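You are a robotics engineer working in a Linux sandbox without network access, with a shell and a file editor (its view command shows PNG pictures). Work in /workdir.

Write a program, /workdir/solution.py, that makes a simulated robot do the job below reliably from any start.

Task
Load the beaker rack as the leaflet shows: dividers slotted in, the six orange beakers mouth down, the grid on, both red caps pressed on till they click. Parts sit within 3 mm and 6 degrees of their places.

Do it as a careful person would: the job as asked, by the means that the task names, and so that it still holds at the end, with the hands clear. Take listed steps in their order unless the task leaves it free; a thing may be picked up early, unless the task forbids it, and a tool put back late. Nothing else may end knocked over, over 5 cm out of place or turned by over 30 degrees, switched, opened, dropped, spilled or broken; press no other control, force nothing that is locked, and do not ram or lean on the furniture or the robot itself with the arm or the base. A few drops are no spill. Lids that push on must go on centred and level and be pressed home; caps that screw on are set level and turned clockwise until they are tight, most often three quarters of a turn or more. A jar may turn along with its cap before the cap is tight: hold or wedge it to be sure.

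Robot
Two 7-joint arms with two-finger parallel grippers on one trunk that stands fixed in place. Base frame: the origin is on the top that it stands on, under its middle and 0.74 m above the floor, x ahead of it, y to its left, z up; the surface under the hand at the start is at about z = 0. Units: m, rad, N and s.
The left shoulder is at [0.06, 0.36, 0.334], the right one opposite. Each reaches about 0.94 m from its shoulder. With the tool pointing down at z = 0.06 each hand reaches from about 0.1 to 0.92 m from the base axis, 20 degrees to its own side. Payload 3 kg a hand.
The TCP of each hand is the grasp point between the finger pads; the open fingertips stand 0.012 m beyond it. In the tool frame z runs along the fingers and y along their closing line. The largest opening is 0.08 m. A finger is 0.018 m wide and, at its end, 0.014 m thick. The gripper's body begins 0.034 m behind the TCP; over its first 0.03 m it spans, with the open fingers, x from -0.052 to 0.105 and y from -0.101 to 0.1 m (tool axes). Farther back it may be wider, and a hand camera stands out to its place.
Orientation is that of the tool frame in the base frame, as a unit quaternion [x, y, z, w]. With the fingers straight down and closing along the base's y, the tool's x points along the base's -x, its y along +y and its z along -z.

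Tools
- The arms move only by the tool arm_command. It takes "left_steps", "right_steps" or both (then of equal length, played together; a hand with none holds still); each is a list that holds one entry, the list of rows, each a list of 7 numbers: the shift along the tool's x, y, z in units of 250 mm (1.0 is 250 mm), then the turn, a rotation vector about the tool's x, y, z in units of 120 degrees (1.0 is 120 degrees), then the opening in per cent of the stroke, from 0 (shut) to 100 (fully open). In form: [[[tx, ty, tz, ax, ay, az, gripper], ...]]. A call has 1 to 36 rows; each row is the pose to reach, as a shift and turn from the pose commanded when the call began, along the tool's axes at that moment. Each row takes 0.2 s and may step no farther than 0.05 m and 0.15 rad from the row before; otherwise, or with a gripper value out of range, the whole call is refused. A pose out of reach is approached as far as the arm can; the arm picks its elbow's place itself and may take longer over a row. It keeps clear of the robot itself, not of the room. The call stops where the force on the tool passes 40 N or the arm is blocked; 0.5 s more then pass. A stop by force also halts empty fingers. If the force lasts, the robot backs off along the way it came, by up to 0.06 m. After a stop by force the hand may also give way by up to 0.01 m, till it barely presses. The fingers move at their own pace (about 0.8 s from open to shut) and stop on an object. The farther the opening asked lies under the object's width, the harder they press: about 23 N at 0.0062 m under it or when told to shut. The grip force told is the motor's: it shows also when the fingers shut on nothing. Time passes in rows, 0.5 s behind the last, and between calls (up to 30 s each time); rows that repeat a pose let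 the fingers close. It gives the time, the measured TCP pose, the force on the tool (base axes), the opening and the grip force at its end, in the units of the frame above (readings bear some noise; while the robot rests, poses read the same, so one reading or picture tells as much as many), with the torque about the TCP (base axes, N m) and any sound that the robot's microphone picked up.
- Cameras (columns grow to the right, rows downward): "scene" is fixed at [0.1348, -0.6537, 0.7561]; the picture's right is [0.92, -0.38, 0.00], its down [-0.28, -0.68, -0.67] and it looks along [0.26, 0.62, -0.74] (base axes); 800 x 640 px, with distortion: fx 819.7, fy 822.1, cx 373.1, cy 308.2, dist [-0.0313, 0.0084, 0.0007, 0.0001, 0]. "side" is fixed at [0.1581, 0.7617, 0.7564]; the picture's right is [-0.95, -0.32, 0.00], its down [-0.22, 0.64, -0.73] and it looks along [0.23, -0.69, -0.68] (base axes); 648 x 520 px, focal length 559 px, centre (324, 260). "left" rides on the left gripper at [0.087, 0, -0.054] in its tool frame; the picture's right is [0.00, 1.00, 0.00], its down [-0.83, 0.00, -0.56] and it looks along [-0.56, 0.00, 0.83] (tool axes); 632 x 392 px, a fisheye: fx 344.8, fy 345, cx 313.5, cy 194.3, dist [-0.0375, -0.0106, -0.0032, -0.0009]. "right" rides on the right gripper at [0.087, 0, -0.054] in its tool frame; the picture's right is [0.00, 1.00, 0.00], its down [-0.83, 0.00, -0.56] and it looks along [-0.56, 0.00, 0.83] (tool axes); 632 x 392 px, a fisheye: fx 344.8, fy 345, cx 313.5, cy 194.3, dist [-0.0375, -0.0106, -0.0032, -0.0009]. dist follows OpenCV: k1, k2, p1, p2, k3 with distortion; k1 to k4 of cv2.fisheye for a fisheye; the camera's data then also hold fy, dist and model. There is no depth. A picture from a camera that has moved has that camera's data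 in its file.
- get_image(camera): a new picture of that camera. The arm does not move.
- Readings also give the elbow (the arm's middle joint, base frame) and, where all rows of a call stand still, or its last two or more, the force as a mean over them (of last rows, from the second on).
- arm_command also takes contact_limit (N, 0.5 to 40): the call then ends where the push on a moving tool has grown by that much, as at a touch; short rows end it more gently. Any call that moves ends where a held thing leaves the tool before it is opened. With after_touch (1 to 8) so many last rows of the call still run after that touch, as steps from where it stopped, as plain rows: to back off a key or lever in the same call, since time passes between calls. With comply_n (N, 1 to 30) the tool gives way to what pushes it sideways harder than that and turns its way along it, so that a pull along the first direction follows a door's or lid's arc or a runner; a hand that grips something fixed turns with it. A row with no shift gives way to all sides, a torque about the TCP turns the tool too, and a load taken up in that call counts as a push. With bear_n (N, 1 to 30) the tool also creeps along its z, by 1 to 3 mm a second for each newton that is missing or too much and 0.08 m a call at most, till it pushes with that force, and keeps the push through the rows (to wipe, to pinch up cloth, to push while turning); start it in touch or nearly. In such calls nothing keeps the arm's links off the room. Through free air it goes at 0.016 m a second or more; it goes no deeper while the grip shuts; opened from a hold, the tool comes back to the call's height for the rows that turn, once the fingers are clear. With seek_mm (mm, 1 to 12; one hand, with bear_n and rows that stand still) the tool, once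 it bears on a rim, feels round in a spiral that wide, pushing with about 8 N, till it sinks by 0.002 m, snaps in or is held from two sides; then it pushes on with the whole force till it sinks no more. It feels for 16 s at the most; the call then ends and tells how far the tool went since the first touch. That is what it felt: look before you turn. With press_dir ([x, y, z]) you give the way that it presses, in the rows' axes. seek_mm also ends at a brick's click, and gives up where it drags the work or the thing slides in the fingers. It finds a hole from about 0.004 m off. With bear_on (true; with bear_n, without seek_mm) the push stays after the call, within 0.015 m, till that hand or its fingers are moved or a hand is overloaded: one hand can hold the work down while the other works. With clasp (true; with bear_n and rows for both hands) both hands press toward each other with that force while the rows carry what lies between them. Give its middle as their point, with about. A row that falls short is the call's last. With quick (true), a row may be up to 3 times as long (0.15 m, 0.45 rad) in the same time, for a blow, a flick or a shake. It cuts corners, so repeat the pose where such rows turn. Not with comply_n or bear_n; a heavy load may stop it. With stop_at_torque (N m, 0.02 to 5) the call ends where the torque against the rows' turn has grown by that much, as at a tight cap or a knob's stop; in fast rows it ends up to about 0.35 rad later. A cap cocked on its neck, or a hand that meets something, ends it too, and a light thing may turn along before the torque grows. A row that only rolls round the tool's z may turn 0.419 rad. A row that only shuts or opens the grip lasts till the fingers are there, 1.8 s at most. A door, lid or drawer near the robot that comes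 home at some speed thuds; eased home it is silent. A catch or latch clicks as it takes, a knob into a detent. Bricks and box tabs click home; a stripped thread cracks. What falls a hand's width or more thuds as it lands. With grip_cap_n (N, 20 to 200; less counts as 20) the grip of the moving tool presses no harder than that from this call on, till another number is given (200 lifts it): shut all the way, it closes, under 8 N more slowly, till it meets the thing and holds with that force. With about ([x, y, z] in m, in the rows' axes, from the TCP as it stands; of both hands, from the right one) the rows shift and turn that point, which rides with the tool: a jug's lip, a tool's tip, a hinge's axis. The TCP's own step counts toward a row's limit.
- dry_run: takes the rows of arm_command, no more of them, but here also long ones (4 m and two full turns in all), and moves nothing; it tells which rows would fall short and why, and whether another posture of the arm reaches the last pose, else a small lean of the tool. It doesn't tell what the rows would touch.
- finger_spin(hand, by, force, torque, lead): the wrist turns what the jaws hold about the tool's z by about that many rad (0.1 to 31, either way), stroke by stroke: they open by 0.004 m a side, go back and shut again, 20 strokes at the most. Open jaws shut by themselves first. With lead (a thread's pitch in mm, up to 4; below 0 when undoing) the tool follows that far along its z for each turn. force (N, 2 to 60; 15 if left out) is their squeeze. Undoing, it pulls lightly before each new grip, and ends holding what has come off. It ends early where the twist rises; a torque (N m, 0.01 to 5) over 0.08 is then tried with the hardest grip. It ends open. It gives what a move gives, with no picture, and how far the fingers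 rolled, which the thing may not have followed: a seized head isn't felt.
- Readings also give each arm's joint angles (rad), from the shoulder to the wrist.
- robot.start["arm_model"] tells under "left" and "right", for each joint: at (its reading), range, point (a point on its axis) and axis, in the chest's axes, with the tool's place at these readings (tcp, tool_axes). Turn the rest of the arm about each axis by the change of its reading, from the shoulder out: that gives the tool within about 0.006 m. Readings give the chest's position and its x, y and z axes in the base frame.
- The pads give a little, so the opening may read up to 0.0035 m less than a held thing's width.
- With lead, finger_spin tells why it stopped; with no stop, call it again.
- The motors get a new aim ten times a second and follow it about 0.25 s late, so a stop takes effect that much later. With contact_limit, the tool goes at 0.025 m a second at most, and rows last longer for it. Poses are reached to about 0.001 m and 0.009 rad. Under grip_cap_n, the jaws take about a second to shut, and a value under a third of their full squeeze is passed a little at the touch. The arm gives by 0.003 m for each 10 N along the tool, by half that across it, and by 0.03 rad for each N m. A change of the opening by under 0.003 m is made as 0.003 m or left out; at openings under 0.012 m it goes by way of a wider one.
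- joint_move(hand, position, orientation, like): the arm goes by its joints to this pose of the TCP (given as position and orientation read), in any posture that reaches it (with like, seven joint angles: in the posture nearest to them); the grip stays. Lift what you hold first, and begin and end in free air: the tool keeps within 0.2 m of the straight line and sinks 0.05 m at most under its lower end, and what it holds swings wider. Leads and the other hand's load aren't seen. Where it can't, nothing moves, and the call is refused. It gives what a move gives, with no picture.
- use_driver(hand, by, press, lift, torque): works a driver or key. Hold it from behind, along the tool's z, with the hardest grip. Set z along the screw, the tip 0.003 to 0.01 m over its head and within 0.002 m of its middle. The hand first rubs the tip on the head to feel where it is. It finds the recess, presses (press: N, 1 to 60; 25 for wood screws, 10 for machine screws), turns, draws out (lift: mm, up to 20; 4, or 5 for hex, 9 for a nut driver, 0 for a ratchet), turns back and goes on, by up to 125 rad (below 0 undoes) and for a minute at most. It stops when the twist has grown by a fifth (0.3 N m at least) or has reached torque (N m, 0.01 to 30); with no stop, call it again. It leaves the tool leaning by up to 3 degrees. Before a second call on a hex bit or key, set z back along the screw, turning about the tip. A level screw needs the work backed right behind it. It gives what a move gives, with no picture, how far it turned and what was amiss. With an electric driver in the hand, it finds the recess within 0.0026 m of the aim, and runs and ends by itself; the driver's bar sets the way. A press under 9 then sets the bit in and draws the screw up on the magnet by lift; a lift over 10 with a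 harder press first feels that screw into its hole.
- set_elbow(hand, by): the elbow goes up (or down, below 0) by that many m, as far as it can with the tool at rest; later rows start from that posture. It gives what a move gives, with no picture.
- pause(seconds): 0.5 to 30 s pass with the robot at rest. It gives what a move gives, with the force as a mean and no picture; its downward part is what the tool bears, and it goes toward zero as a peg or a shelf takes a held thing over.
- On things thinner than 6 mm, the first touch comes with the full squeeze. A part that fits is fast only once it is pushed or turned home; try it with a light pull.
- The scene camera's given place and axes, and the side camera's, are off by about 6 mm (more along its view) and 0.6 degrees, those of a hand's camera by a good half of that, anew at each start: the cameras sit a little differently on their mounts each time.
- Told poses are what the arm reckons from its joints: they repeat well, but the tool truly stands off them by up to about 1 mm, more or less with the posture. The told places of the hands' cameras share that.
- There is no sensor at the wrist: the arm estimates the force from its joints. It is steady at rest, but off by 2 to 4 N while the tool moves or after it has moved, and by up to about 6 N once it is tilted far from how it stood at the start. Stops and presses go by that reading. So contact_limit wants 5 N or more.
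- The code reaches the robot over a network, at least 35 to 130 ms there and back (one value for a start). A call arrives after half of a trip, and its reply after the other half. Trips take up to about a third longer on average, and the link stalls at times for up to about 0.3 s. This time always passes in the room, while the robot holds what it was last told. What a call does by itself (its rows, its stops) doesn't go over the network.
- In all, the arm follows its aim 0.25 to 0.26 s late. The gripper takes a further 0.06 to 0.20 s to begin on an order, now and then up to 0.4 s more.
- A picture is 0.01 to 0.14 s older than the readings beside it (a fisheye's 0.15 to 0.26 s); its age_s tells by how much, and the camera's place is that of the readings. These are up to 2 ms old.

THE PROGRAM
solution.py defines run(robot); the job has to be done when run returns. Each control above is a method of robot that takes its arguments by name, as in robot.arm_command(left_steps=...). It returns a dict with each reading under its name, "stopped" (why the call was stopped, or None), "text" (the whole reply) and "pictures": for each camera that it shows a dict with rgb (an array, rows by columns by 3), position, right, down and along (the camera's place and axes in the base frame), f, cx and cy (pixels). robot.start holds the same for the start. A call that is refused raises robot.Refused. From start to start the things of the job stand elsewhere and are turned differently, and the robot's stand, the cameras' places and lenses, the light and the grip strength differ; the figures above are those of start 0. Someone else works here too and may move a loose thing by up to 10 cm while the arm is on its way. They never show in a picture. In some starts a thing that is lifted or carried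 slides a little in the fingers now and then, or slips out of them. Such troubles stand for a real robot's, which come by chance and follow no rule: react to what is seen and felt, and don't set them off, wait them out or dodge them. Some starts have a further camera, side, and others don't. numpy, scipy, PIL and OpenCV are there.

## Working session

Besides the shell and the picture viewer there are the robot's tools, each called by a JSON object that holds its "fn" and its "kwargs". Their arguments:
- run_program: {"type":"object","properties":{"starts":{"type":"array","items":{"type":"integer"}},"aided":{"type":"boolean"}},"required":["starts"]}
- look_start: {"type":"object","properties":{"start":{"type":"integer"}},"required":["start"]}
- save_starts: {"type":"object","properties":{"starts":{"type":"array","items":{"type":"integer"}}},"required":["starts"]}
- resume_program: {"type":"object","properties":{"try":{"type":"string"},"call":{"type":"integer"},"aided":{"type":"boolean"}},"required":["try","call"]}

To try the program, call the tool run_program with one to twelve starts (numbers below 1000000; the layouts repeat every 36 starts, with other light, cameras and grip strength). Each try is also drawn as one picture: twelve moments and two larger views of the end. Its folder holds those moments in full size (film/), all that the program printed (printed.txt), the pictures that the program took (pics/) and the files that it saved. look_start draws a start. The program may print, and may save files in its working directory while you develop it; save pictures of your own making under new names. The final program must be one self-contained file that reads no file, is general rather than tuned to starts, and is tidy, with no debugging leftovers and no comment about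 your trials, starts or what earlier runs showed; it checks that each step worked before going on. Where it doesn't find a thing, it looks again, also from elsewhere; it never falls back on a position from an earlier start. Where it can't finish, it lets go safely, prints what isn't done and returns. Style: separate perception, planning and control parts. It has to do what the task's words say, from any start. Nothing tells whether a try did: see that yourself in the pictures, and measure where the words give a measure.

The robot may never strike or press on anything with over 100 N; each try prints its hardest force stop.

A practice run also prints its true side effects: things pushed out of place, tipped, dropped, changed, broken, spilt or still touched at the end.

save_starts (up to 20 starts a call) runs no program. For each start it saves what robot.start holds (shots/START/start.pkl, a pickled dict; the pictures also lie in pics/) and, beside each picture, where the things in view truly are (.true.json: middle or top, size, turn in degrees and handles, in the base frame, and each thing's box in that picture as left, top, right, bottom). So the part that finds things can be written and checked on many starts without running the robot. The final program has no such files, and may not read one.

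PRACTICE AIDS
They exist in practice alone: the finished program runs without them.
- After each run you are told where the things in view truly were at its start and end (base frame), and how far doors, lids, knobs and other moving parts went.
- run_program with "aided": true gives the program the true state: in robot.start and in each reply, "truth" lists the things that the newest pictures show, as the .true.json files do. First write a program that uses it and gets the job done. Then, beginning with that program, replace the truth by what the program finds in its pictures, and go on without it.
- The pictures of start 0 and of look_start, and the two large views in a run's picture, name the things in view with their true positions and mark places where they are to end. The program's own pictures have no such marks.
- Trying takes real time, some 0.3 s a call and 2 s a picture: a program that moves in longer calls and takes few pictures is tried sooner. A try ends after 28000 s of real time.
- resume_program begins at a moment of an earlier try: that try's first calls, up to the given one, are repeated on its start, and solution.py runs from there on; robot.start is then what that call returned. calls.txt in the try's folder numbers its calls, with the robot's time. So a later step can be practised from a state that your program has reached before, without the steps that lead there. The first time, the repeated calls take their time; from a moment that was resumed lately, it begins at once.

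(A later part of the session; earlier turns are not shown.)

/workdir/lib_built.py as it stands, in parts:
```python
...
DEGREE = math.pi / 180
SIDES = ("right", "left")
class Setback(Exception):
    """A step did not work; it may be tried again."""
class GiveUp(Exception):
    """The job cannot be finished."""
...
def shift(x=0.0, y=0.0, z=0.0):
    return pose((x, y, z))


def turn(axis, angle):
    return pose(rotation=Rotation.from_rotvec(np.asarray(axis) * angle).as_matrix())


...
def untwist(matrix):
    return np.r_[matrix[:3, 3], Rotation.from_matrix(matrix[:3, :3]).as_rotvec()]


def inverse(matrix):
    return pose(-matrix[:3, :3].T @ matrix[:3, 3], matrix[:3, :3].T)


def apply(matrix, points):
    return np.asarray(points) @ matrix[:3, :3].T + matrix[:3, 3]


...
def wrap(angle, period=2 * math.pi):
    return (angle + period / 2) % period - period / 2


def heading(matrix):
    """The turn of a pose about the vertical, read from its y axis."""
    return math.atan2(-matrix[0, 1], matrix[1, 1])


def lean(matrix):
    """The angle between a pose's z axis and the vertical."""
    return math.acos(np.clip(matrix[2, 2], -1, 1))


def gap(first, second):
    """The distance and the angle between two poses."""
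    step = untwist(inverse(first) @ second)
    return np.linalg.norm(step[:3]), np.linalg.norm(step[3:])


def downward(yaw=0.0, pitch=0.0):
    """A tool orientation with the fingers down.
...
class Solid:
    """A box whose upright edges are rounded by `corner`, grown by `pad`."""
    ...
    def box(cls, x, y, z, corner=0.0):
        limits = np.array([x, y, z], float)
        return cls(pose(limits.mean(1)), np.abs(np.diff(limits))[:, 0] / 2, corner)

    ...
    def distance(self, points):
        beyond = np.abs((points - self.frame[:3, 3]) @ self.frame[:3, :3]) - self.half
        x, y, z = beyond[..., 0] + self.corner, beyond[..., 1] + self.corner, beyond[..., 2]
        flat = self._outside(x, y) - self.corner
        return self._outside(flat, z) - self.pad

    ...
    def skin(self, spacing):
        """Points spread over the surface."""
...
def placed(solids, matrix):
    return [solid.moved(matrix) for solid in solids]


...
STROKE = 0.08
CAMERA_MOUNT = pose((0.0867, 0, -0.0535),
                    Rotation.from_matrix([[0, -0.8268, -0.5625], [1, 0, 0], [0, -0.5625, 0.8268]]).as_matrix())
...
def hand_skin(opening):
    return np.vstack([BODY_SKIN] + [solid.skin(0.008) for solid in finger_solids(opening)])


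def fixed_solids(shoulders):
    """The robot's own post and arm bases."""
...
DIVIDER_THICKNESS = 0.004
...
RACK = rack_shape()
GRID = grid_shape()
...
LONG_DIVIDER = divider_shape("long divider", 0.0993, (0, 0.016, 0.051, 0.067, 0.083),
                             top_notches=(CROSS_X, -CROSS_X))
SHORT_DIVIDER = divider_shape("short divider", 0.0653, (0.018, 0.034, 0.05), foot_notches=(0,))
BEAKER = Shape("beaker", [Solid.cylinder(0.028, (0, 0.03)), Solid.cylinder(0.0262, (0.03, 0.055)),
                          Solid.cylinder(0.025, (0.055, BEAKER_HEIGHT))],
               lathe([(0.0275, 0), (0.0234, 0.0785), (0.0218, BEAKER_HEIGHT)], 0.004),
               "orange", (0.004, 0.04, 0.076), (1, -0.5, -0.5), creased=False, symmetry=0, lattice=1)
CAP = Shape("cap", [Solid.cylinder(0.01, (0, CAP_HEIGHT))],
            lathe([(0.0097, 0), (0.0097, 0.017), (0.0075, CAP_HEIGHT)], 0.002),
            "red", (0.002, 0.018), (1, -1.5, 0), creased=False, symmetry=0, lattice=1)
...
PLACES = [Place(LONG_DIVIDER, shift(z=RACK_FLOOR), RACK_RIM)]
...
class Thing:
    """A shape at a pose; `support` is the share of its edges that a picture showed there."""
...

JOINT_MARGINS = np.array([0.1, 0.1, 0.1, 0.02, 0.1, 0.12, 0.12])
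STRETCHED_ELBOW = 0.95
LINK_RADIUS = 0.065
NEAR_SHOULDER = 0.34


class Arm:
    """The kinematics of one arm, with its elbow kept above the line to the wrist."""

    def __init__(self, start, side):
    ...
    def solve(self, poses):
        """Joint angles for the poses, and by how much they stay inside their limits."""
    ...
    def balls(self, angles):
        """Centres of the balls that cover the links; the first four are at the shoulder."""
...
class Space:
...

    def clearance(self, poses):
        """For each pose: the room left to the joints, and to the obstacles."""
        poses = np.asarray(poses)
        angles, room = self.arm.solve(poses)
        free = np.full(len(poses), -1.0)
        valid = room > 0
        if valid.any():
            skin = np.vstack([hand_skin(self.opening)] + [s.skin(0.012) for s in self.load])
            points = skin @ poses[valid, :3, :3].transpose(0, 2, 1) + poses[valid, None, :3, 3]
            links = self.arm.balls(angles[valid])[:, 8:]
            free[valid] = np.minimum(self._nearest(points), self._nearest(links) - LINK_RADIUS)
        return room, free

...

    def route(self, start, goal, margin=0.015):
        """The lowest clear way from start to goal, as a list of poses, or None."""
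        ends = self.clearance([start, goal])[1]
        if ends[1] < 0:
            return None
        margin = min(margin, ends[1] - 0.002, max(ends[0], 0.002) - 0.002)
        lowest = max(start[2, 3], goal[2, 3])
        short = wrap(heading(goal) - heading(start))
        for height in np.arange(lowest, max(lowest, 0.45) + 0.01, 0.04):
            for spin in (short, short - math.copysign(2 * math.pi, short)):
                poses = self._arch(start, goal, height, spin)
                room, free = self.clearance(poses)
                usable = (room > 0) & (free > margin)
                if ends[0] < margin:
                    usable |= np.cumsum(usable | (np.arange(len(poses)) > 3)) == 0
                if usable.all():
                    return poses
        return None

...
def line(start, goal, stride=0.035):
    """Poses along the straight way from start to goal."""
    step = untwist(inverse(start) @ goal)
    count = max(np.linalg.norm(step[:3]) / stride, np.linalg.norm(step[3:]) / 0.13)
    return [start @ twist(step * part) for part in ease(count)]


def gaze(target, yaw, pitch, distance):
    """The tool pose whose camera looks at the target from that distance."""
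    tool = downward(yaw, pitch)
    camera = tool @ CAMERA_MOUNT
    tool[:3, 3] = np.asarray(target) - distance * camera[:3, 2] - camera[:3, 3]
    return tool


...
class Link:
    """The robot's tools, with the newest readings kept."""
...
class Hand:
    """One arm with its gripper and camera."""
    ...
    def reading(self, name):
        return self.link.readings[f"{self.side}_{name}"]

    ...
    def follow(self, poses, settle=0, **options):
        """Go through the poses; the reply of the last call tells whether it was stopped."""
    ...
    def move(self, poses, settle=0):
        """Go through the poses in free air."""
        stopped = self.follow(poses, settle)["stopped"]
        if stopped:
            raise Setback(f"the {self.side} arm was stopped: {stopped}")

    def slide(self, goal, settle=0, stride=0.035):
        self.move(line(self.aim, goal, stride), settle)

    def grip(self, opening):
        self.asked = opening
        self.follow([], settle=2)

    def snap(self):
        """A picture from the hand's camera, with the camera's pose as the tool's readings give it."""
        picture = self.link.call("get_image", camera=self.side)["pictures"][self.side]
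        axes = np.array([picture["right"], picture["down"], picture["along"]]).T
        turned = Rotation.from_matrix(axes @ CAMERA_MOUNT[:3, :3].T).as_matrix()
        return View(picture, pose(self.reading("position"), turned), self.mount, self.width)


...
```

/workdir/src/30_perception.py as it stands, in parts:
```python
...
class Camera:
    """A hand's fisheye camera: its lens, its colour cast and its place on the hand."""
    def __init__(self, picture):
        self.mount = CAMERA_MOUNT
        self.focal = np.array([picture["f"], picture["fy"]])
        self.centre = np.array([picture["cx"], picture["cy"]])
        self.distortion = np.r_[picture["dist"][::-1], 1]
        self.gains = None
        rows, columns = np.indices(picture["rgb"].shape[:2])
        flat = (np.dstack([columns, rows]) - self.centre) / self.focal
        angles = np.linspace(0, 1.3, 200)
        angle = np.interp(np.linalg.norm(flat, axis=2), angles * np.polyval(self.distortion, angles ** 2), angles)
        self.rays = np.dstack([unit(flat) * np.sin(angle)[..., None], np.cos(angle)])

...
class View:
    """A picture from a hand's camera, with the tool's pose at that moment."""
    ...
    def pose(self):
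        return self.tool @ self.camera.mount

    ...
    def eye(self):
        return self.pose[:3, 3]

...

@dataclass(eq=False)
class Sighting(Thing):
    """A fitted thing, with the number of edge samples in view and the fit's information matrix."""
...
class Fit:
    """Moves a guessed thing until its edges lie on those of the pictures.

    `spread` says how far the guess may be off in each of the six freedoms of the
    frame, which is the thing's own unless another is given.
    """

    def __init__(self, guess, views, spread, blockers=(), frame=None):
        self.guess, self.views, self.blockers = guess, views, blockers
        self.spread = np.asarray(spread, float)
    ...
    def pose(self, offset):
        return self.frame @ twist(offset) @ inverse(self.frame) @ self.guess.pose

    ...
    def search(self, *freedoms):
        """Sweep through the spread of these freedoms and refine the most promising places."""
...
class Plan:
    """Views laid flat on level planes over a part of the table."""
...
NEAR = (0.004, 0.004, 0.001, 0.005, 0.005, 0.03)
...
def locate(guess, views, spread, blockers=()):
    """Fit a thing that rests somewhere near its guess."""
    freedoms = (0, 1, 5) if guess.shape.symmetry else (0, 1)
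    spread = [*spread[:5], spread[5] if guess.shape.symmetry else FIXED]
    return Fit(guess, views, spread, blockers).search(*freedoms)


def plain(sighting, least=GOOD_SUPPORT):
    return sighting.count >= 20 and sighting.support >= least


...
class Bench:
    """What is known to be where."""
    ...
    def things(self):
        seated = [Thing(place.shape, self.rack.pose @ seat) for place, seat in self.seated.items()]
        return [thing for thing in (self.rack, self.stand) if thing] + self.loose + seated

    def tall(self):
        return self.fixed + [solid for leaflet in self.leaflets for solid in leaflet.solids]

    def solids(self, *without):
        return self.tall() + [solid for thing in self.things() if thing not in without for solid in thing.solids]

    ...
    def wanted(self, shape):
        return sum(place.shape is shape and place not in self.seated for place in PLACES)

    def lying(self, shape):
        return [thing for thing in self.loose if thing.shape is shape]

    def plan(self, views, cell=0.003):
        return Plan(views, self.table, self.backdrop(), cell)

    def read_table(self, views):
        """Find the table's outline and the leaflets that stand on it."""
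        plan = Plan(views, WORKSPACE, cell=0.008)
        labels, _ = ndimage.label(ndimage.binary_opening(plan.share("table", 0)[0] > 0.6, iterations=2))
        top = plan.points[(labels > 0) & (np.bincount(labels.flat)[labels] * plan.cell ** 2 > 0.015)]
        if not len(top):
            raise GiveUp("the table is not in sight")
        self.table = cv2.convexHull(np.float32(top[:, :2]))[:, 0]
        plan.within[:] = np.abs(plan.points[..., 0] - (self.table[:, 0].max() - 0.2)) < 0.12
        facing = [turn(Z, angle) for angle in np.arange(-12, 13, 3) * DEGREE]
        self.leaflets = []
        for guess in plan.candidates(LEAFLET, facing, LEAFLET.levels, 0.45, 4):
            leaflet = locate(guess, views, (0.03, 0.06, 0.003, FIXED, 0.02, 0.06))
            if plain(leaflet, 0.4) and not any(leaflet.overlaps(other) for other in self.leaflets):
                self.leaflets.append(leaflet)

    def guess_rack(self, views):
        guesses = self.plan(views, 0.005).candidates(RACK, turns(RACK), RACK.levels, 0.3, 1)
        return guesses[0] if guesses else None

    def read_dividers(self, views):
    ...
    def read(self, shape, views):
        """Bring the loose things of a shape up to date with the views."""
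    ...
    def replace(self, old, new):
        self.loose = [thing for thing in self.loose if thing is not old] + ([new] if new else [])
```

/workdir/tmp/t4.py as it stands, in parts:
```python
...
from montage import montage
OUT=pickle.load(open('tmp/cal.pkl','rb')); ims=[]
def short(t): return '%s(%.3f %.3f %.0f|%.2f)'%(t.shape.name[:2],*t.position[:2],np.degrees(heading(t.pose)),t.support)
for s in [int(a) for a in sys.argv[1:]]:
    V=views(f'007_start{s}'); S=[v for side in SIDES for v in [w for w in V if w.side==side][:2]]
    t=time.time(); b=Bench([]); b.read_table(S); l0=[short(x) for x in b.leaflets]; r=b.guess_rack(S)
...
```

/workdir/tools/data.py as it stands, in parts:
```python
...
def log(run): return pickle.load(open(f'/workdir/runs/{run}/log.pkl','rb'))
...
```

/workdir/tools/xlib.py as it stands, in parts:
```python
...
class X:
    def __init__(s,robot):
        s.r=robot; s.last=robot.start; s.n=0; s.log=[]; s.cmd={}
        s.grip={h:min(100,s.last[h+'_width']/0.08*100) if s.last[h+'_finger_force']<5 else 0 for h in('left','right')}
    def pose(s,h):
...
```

```bash
cd /workdir && python3 - <<'E'
p='src/30_perception.py'; s=open(p).read()
s=s.replace("plan.within[:] = np.abs(plan.points[..., 0] - (self.table[:, 0].max() - 0.2)) < 0.12","plan = Plan(views, self.table, cell=0.008)\n        plan.within[np.abs(plan.points[..., 0] - self.table[:, 0].max() + 0.2) > 0.1] = 0")
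s+='''

def in_hand(load, view, blockers=()):
    """Fit a held thing (its pose is in the tool frame); it can slide and swing between the pads."""
    guess = Thing(load.shape, view.tool @ load.pose)
    spread = (0.006, 0.0006, 0.008, 0.01, 0.12, 0.02)
    sighting = Fit(guess, [view], spread, blockers, view.tool).search(0, 2, 4)
    sighting.pose = inverse(view.tool) @ sighting.pose
    return sighting
'''
open(p,'w').write(s)

p='src/40_planning.py'; s=open(p).read()
s=s.replace("JOINT_MARGINS = np.array([0.1, 0.1, 0.1, 0.02, 0.1, 0.12, 0.12])","JOINT_MARGINS = np.array([0.1, 0.1, 0.1, 0.03, 0.1, 0.12, 0.2])")
a=s.index('    def clearance(self'); b=s.index('    def route(self')
s=s[:a]+'''    def skin(self):
        return np.vstack([hand_skin(self.opening)] + [solid.skin(0.012) for solid in self.load])

    def clearance(self, poses):
        """For each pose: the room left to the joints, and to the obstacles."""
        poses = np.asarray(poses)
        angles, room = self.arm.solve(poses)
        free = np.full(len(poses), -1.0)
        valid = room > 0
        if valid.any():
            links = nearest(self.arm.balls(angles[valid])[:, 8:], self.obstacles, 0.1) - LINK_RADIUS
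            free[valid] = np.minimum(nearest(carried(self.skin(), poses[valid]), self.obstacles), links)
        return room, free

    def hover(self, tool):
        """The pose straight above, at which the hand and its load pass over all parts."""
        return shift(z=max(0, HOVER - apply(tool, self.skin())[:, 2].min())) @ tool

'''+s[b:]
s=s.replace('''@dataclass
class Space:''','''def carried(points, poses):
    """The points at each of the poses."""
    return points @ poses[:, :3, :3].transpose(0, 2, 1) + poses[:, None, :3, 3]


def nearest(clouds, solids, ample=0.04):
    """For each cloud of points the distance to the nearest solid, up to `ample`."""
    distances = np.full(len(clouds), ample)
    centres = clouds.mean(1)
    reach = np.linalg.norm(clouds - centres[:, None], axis=2).max() + ample
    for solid in solids:
        close = solid.distance(centres) < reach
        if close.any():
            distances[close] = np.minimum(distances[close], solid.distance(clouds[close]).min(1))
    return distances


@dataclass
class Space:''')
s=s.replace("NEAR_SHOULDER = 0.34\n","NEAR_SHOULDER = 0.34\nHOVER = 0.14\nPARTS = Solid.box((-1, 2), (-2, 2), (-1, 0.118))\nANYTHING = Solid.box((-1, 2), (-2, 2), (-1, 0.28))\nTABLE_TOP = Solid.box((-1, 2), (-2, 2), (-1, 0))\n")
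s+='''

def vantages(space, target, distance=0.24):
    """Clear tool poses from which the camera looks at the target."""
    poses = np.array([gaze(target, yaw * DEGREE, pitch * DEGREE, reach * distance) for yaw in range(0, 360, 15)
                      for pitch in (5, 20, 32) for reach in (1, 1.15, 1.35)])
    room, free = space.clearance(poses)
    return poses[(room > 0.08) & (free > 0.02)]


@dataclass(eq=False)
class Grip:
    """A tool pose in the frame of a thing, the thing's width there, and how awkward it is."""

    tool: np.ndarray
    width: float
    cost: float


def grips(shape):
    holds = {LONG_DIVIDER: [(x, 0.049, 0, DIVIDER_THICKNESS, 20 * abs(x)) for x in (0, 0.012, -0.012)],
             SHORT_DIVIDER: [(sign * x, 0.05, 0, DIVIDER_THICKNESS, 25 * x)
                             for x in (0.018, 0.027, 0.036) for sign in (1, -1)],
             BEAKER: [(0, 0.074, 0, 0.05, 0)],
             GRID: [(0, 0.021, math.pi / 2, 0.06, 0), (0, 0.021, 0, 0.012, 0.3)],
             CAP: [(0, 0.016, 0, 0.02, 0)]}[shape]
    pitches = {0: 0, 12: 0.1, -12: 0.2, 24: 0.4, -24: 0.6, 36: 0.9}
    return [Grip(shift(x, 0, z) @ downward(yaw, pitch * DEGREE), width, cost + toll)
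            for x, z, yaw, width, cost in holds for pitch, toll in pitches.items()]


def spins(shape):
    """The turns about its own axis that leave a thing as it is."""
    return np.array([turn(Z, angle) for angle in np.arange(0, 2 * math.pi - 0.01, shape.symmetry or 15 * DEGREE)])


def jaws_to_take(grip):
    return min(STROKE, grip.width + 0.018)


def jaws_to_leave(grip):
    return max(0.014, grip.width + 0.008)


def best_spin(space, thing, grip, facing=None):
    """The spin of a thing that gives the hand most room for this grip, and a mark for that room."""
    options = spins(thing.shape)
    tools = thing.pose @ options @ grip.tool
    room, free = space.clearance(tools)
    room = np.minimum(room, space.arm.solve(shift(z=HOVER) @ tools)[1])
    usable = (room > 0) & (free > 0.0015)
    usable &= nearest(carried(space.skin(), tools), thing.solids + [TABLE_TOP]) > 0.0005
    marks = 2 * np.minimum(free / 0.008, 1) + np.minimum(room / 0.25, 1) + 5 * free + 0.1 * room
    if facing is not None:
        marks -= 3 * ((facing - tools[:, :3, 3]) * tools[:, :3, 0]).sum(1)
    marks[~usable] = -np.inf
    return options[marks.argmax()], marks.max()


@dataclass(eq=False)
class Transfer:
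    """Which arm takes which thing to which place, and how."""

    side: str
    thing: Thing
    place: Place
    grip: Grip
    spin: np.ndarray
    seat_spin: np.ndarray
    mark: float


def plan_transfer(arms, bench, things, places):
    """The best way to bring one of the things to one of the places, or None."""
    options = []
    for (side, arm), grip in itertools.product(arms.items(), grips(things[0].shape)):
        if options and max(option.mark for option in options) > 6.4 - grip.cost:
            continue
        takes = [(*best_spin(Space(arm, bench.solids(thing) + bench.clutter, jaws_to_take(grip)), thing, grip), thing)
                 for thing in things]
        spin, taking, thing = max(takes, key=lambda take: take[1])
        if taking == -np.inf:
            continue
        space = Space(arm, bench.solids(thing) + bench.clutter, jaws_to_leave(grip))
        for place in places:
            seat = Thing(place.shape, bench.rack.pose @ place.pose)
            seat_spin, leaving = best_spin(space, seat, grip, bench.rack.position)
            if leaving > -np.inf:
                options.append(Transfer(side, thing, place, grip, spin, seat_spin, taking + leaving - grip.cost))
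    return max(options, key=lambda option: option.mark, default=None)
'''
open(p,'w').write(s)

p='src/50_control.py'; s=open(p).read()
s=s.replace("        self.mount = CAMERA_MOUNT\n","        self.camera = Camera(link.readings[\"pictures\"][side])\n        self.load = None\n")
s=s.replace("return View(picture, pose(self.reading(\"position\"), turned), self.mount, self.width)","return View(self.camera, picture[\"rgb\"], pose(self.reading(\"position\"), turned), self.width)")
s=s.replace('''    def grip(self, opening):''','''    def feel(self, goal, limit, stride=0.005):
        """Go slowly toward the goal; tell whether something was touched on the way."""
        return bool(self.follow(line(self.aim, goal, stride), 2, contact_limit=limit)["stopped"])

    def grip(self, opening):''')
open(p,'w').write(s)
E
cat > src/60_job.py <<'E'
# =============================================================================
# The job
# =============================================================================

class Job:
    def __init__(self, robot):
        link = Link(robot)
        self.hands = {side: Hand(link, side) for side in SIDES}
        self.arms = {side: hand.arm for side, hand in self.hands.items()}
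        self.bench = Bench(fixed_solids([arm.shoulder for arm in self.arms.values()]))
        self.underneath = ANYTHING

    # ---- getting about ----------------------------------------------------------

    def other(self, hand):
        return next(other for other in self.hands.values() if other is not hand)

    def airspace(self, hand):
        other = self.other(hand)
        obstacles = [self.underneath] + self.bench.tall() + other.arm.solids(other.angles, other.width)
        return Space(hand.arm, obstacles, max(hand.width, hand.asked), hand.load.solids if hand.load else [])

    def travel(self, hand, goal, settle=0):
        route = self.airspace(hand).route(hand.aim, goal)
        if route is None:
            raise Setback(f"the {hand.side} hand has no clear way")
        hand.move(route, settle)

    def park(self, hand):
        sign = np.sign(hand.arm.shoulder[1])
        goal = shift(0.33, 0.66 * sign, 0.34) @ downward(45 * DEGREE * sign)
        if gap(hand.aim, goal)[0] > 0.02:
            self.travel(hand, goal)

    def look_from(self, hand, tool):
        self.travel(hand, tool, settle=3)
        return hand.snap()

    # ---- first sight ------------------------------------------------------------

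    def survey(self):
        bench, views = self.bench, []
        for hand in self.hands.values():
            hand.slide(shift(z=max(0, 0.36 - hand.aim[2, 3])) @ hand.aim)
        for hand in self.hands.values():
            self.park(hand)
        for hand in self.hands.values():
            y = 0.2 * np.sign(hand.arm.shoulder[1])
            views += [self.look_from(hand, gaze((x, y, 0), 0, 30 * DEGREE, 0.45)) for x in (0.46, 0.27)]
            self.park(hand)
        bench.read_table(views)
        self.underneath = PARTS
        bench.rack = bench.guess_rack(views)
        if bench.rack is None:
            raise GiveUp("the rack is not in sight")
        for hand in self.hands.values():
            self.calibrate(hand)
        bench.read_table(views)
        bench.read_dividers(views)
        for shape in (BEAKER, GRID, CAP):
            bench.read(shape, views)
        note("survey", *bench.things())  #DEV

    def calibrate(self, hand):
        bench = self.bench
        self.park(self.other(hand))
        options = vantages(self.airspace(hand), bench.rack.position + 0.02 * Z)
        views = [self.look_from(hand, tool) for tool in spread_out(options, hand.arm, 6)]
        for spread in ((0.015, 0.015, 0.006, 0.03, 0.03, 0.08), (0.003, 0.003, 0.003, 0.03, 0.03, 0.02)):
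            pairs = [(view, locate(bench.rack, [view], spread)) for view in views]
            pairs = [(view, sighting) for view, sighting in pairs if plain(sighting, 0.78)]
            if len(pairs) < 4:
                raise GiveUp("the cameras cannot be calibrated on the rack")
            bench.rack = Thing(RACK, calibrate(hand.camera, pairs))
        note("cal", hand.side, bench.rack, [round(float(s.support), 2) for _, s in pairs])  #DEV

    # ---- one part ---------------------------------------------------------------

    def fetch(self, transfer):
        hand, bench, grip = self.hands[transfer.side], self.bench, transfer.grip
        thing = transfer.thing
        self.park(self.other(hand))
        hand.asked = STROKE
        tool = thing.pose @ transfer.spin @ grip.tool
        options = vantages(self.airspace(hand), tool[:3, 3])
        aside = min(options, key=lambda option: abs(abs(wrap(heading(option) - heading(tool))) - 1) + option[2, 3])
        views = [self.look_from(hand, aside)]
        load = Thing(thing.shape, inverse(grip.tool))
        hover = Space(hand.arm, [], STROKE, load.solids).hover(tool)
        views.append(self.look_from(hand, hover))
        seen = locate(thing, views, NEAR, bench.solids(thing))
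        note("pick", hand.side, seen, "moved", between(thing.pose, seen.pose), "grip", tw(grip.tool), round(transfer.mark, 2))  #DEV
        if not plain(seen):
            raise Setback(f"the {thing.shape.name} is not where it was")
        tool = seen.pose @ transfer.spin @ grip.tool
        hand.grip(jaws_to_take(grip))
        if hand.feel(tool, 8, 0.01):
            raise Setback("the fingers met something")
        hand.grip(0)
        note("gripped", hand.width, hand.reading("finger_force"), hand.force)  #DEV
        if abs(hand.width - grip.width) > 0.0034:
            raise Setback(f"the fingers missed the {thing.shape.name}")
        hand.load = load
        bench.replace(thing, None)
        self.reference = in_hand(load, hand.snap())
        note("reference", self.reference.count, round(self.reference.support, 2), between(load.pose, self.reference.pose, np.eye(4)))  #DEV
        hand.slide(shift(z=0.03) @ tool, stride=0.01)
        hand.slide(self.airspace(hand).hover(tool), stride=0.025)

    def insert(self, transfer):
        hand, bench, place = self.hands[transfer.side], self.bench, transfer.place

        def seated():
            return bench.rack.pose @ place.pose @ transfer.seat_spin @ inverse(hand.load.pose)

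        def raised(height):
            return pose(bench.rack.pose[:3, 2] * height) @ seated()

        def sight():
            view = hand.snap()
            held = placed(hand.load.solids, view.tool)
            rack = locate(bench.rack, [view], (0.004, 0.004, 0.001, 0.004, 0.004, 0.03), bench.solids(bench.rack) + held)
            now = in_hand(self.reference, view)
            note("  rack", rack.count, round(rack.support, 2), between(bench.rack.pose, rack.pose), "load", now.count, round(now.support, 2), between(self.reference.pose, now.pose, np.eye(4)), hand.width)  #DEV
            if plain(rack):
                bench.rack = rack

        self.travel(hand, self.airspace(hand).hover(seated()), settle=3)
        sight()
        depth = place.mouth - place.pose[2, 3]
        if hand.feel(raised(depth + 0.008), 8, 0.01):
            raise Setback("the part met something")
        sight()
        hand.slide(raised(depth + 0.006), settle=2)
        touched = hand.feel(raised(-0.001), 10, 0.002)
        note("inserted", touched, between(seated(), hand.pose, bench.rack.pose @ shift(*(inverse(bench.rack.pose) @ seated())[:3, 3])), hand.force, hand.width, extra(hand.link.readings))  #DEV
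        if place.shape is CAP:
            touched = hand.feel(raised(-0.012), 30, 0.001)
            note("pressed", touched, between(seated(), hand.pose, bench.rack.pose @ shift(*(inverse(bench.rack.pose) @ seated())[:3, 3])), hand.force, hand.width, extra(hand.link.readings))  #DEV
        hand.snap()
        hover = self.airspace(hand).hover(hand.aim)
        hand.grip(jaws_to_leave(transfer.grip))
        hand.load = None
        hand.slide(shift(z=0.03) @ hand.aim, stride=0.01)
        hand.slide(hover, settle=3)
        view = hand.snap()
        part = Thing(place.shape, bench.rack.pose @ place.pose)
        seen = locate(part, [view], (0.004, 0.004, 0.004, 0.02, 0.02, 0.03), bench.solids())
        note("placed", seen.count, round(seen.support, 2), between(part.pose, seen.pose))  #DEV
        bench.seated[place] = place.pose

    def run(self):
        bench = self.bench
        self.survey()
        for shape in (LONG_DIVIDER, SHORT_DIVIDER, BEAKER, GRID, CAP):
            while bench.wanted(shape):
                places = [place for place in PLACES if place.shape is shape and place not in bench.seated]
                transfer = plan_transfer(self.arms, bench, bench.lying(shape), places)
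                if transfer is None:
                    raise GiveUp(f"no way to load the {shape.name}")
                self.fetch(transfer)
                self.insert(transfer)
        for hand in self.hands.values():
            self.park(hand)


def run(robot):
    try:
        Job(robot).run()
    except (Setback, GiveUp) as trouble:
        print(f"Not finished: {trouble}")
E
cat >> src/40_planning.py <<'E'


def spread_out(poses, arm, count):
    """Some of the tool poses that differ most in their turn, in the order of the wrist's roll."""
    turned = Rotation.from_matrix(poses[:, :3, :3])
    roll = arm.solve(poses)[0][:, 6]
    low = 3 * poses[:, 2, 3]
    chosen = [np.argmin(low)]
    while len(chosen) < count:
        apart = np.min([(turned * turned[k].inv()).magnitude() for k in chosen], axis=0)
        chosen.append(np.argmax(apart - low))
    return poses[sorted(set(chosen), key=lambda k: roll[k])]
E
cat > tools/devlog.py <<'E'


# ---- development wrapper: records the calls of a try -------------------------
_real_run = run
_NOTES = []
np.set_printoptions(precision=1, suppress=True, linewidth=200)


def tw(matrix):
    return "[" + " ".join("%.1f" % v for v in untwist(matrix) * np.repeat([1e3, 57.3], 3)) + "]"


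def between(first, second, frame=None):
    frame = first if frame is None else frame
    return tw(inverse(frame) @ second @ inverse(first) @ frame)


def extra(reply):
    usual = ("left_", "right_", "chest", "time", "pictures", "truth", "text")
    return {k: v for k, v in reply.items() if not k.startswith(usual) and v is not None}


def note(*items):
    def show(t):
        if isinstance(t, Thing):
            return "%s(%.4f %.4f %.4f y%.1f l%.1f s%.2f)" % (t.shape.name, *t.position, np.degrees(heading(t.pose)), np.degrees(lean(t.pose)), t.support)
        return "%.4g" % t if isinstance(t, float) else str(t)
    _NOTES.append("#%d " % (len(REC.log) - 1) + " ".join(map(show, items)))


class _Recorder:
    def __init__(self, robot):
        self._robot, self.start, self.Refused, self.log = robot, robot.start, robot.Refused, []
        self.log.append(("start", {}, self._slim(robot.start)))
        globals()["REC"] = self

    def _slim(self, reply):
        out = {k: v for k, v in reply.items() if k != "pictures"}
        out["pictures"] = {c: {k: v for k, v in p.items() if k != "rgb"} for c, p in reply.get("pictures", {}).items()}
        if "truth" in reply:
            self.truth = reply["truth"]
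        return out

    def __getattr__(self, name):
        def call(**kw):
            try:
                reply = getattr(self._robot, name)(**kw)
            except self._robot.Refused as e:
                self.log.append((name, kw, {"refused": str(e)}))
                note("REFUSED", str(e)[:200])
                raise
            self.log.append((name, kw, self._slim(reply)))
            if name != "get_image" and extra(reply):
                note("    >", extra(reply))
            return reply
        return call


def run(robot):
    import pickle, traceback
    rec = _Recorder(robot)
    try:
        _real_run(rec)
    except Exception:
        note(traceback.format_exc())
        raise
    finally:
        pickle.dump(rec.log, open("log.pkl", "wb"))
        open("notes.txt", "w").write("\n".join(_NOTES) + "\n")
E
cat > tools/build.sh <<'E'
#!/bin/bash
# build.sh [dev] [job file]: joins src/ into solution.py
cd /workdir
JOB=${2:-src/60_job.py}
{ for f in src/[0-5]*.py; do cat $f; printf '\n\n'; done; cat $JOB; } > tmp/joined.py
grep -v '#DEV$' tmp/joined.py > lib_built.py
if [ "$1" = dev ]; then cat tmp/joined.py tools/devlog.py > solution.py; else cp lib_built.py solution.py; fi
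python3 -c "import ast;ast.parse(open('solution.py').read());ast.parse(open('lib_built.py').read())"
E
tools/build.sh dev; cat > tmp/t7.py <<'E'
import sys,time; sys.path.insert(0,'tools')
from data import *
from lib_built import *
np.set_printoptions(precision=3,suppress=True)
OUT=pickle.load(open('tmp/cal.pkl','rb'))
for s in [int(a) for a in sys.argv[1:]]:
    V=views(f'007_start{s}'); S=[v for side in SIDES for v in [w for w in V if w.side==side][:2]]
    st=log(f'007_start{s}')[0][2]; arms={k:Arm(st,k) for k in SIDES}
    b=Bench(fixed_solids([a.shoulder for a in arms.values()]))
    for v in S: v.camera.mount=OUT[s,v.side][0]
    b.rack=Thing(RACK,OUT[s,'left'][1]); b.read_table(S); b.read_dividers(S)
    for sh in (BEAKER,CAP,GRID): b.read(sh,S)
    out=[]; t0=time.time()
    for shape in (LONG_DIVIDER, SHORT_DIVIDER, BEAKER, GRID, CAP):
        while b.wanted(shape):
            places = [p for p in PLACES if p.shape is shape and p not in b.seated]
            t=plan_transfer(arms,b,b.lying(shape),places)
            if t is None: out.append('NONE '+shape.name+str([x.position for x in b.lying(shape)])); b.seated.update({p:p.pose for p in places}); break
            g=t.grip.tool; out.append('%s%s x%.0f p%.0f %.1f'%(t.side[0].upper(),shape.name[0],g[0,3]*1e3,np.degrees(np.arcsin(g[2,0])),t.mark))
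            b.replace(t.thing,None); b.seated[t.place]=t.place.pose
    print(s,' | '.join(out),'%.0fs'%(time.time()-t0))
E
python3 tmp/t7.py 0 1 2 3 4 5 8 9 15 23 27 35
```

```text
0 Rl x0 p12 6.3 | Rs x-36 p-12 5.2 | Rs x27 p24 5.3 | Lb x0 p-0 6.1 | Rb x0 p-0 5.9 | Lb x0 p-0 5.9 | Rb x0 p-0 5.9 | Lb x0 p-0 5.3 | Lb x0 p-0 5.0 | Rg x0 p-0 6.3 | Lc x0 p-0 5.9 | Rc x0 p24 4.5 23s
1 Ll x12 p24 5.6 | Ls x-36 p-12 5.3 | Ls x-36 p-12 5.3 | Rb x0 p-0 5.6 | Rb x0 p-0 5.1 | Rb x0 p24 4.9 | Lb x0 p24 4.7 | Lb x0 p36 2.5 | NONE beaker[array([ 0.182, -0.518, -0.   ])] | Lg x0 p-0 6.3 | Lc x0 p-0 5.9 | Lc x0 p12 5.0 25s
2 Ll x0 p12 6.0 | Rs x36 p12 5.2 | Ls x27 p24 5.3 | Lb x0 p-0 6.1 | Lb x0 p-0 6.0 | Lb x0 p-0 5.9 | Lb x0 p-0 5.9 | Rb x0 p-0 5.4 | Lb x0 p24 4.6 | Lg x0 p-0 6.4 | Lc x0 p-0 5.8 | Rc x0 p24 4.3 25s
3 Rl x0 p12 6.3 | Rs x-36 p-12 5.2 | Rs x-36 p-12 5.2 | Lb x0 p-0 6.0 | Lb x0 p-0 5.9 | Rb x0 p-0 5.5 | Lb x0 p-0 5.4 | Lb x0 p-0 5.4 | Lb x0 p24 4.5 | Rg x0 p-0 6.3 | Lc x0 p-0 5.9 | Rc x0 p-0 5.6 26s
4 Ll x0 p12 6.2 | Ls x36 p12 5.2 | Ls x-36 p-12 5.3 | Lb x0 p-0 6.0 | Lb x0 p-0 5.6 | Lb x0 p-0 5.5 | Lb x0 p24 5.0 | Rb x0 p24 4.4 | NONE beaker[array([ 0.192, -0.406,  0.001])] | Lg x0 p-0 6.4 | Lc x0 p-0 5.6 | Lc x0 p12 5.2 28s
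5 Rl x0 p12 6.2 | Rs x27 p24 5.2 | Rs x27 p24 5.3 | Lb x0 p-0 6.0 | Rb x0 p-0 5.9 | Rb x0 p-0 5.9 | Lb x0 p-0 5.7 | Lb x0 p12 5.5 | NONE beaker[array([ 0.152, -0.237, -0.001])] | Rg x0 p-0 6.4 | Rc x0 p-0 5.9 | Rc x0 p24 5.1 25s
8 Rl x0 p12 6.2 | Rs x-36 p-12 5.2 | Rs x36 p12 5.3 | Lb x0 p-0 6.1 | Lb x0 p-0 5.9 | Lb x0 p-0 5.9 | Lb x0 p-0 5.8 | Rb x0 p-0 5.8 | Lb x0 p-0 5.6 | Lg x0 p-0 6.4 | Rc x0 p-0 5.9 | Rc x0 p24 5.1 25s
9 Rl x0 p24 5.8 | Rs x36 p12 5.2 | Rs x36 p12 5.3 | Lb x0 p-0 6.1 | Lb x0 p-0 6.0 | Lb x0 p-0 5.9 | Rb x0 p-0 5.9 | Lb x0 p-0 5.8 | Lb x0 p-0 5.6 | Rg x0 p12 6.3 | Lc x0 p-0 5.8 | Lc x0 p-0 5.5 24s
15 Rl x0 p12 6.3 | Rs x-36 p-12 5.2 | Rs x-36 p-12 5.3 | Lb x0 p-0 6.1 | Lb x0 p-0 5.9 | Lb x0 p-0 5.9 | Lb x0 p-0 5.9 | Lb x0 p12 5.6 | Lb x0 p-0 5.3 | Rg x0 p-0 6.3 | Lc x0 p-0 5.9 | Rc x0 p-0 5.5 25s
23 Ll x12 p24 5.7 | Rs x-36 p-12 5.3 | Rs x-36 p-12 5.3 | Lb x0 p-0 6.1 | Lb x0 p-0 5.9 | Rb x0 p-0 5.8 | Rb x0 p-0 5.7 | Lb x0 p12 5.4 | Lb x0 p36 4.3 | Lg x0 p12 6.3 | Lc x0 p-0 5.9 | Lc x0 p-0 5.6 27s
27 Rl x0 p12 6.2 | Rs x-36 p-12 5.2 | Ls x27 p24 5.2 | Lb x0 p-0 6.1 | Lb x0 p-0 6.0 | Lb x0 p-0 5.9 | Lb x0 p-0 5.9 | Rb x0 p-0 5.9 | Lb x0 p-0 5.5 | Rg x0 p12 6.3 | Lc x0 p-0 5.6 | Rc x0 p12 4.5 21s
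35 Rl x0 p12 6.3 | Rs x-36 p-12 5.2 | Rs x27 p24 5.2 | Rb x0 p-0 6.0 | Lb x0 p-0 6.0 | Lb x0 p-0 5.9 | Rb x0 p-0 5.9 | Lb x0 p-0 5.8 | Lb x0 p-0 5.5 | Rg x0 p12 6.3 | Rc x0 p-0 5.9 | Lc x0 p-0 5.5 22s
```

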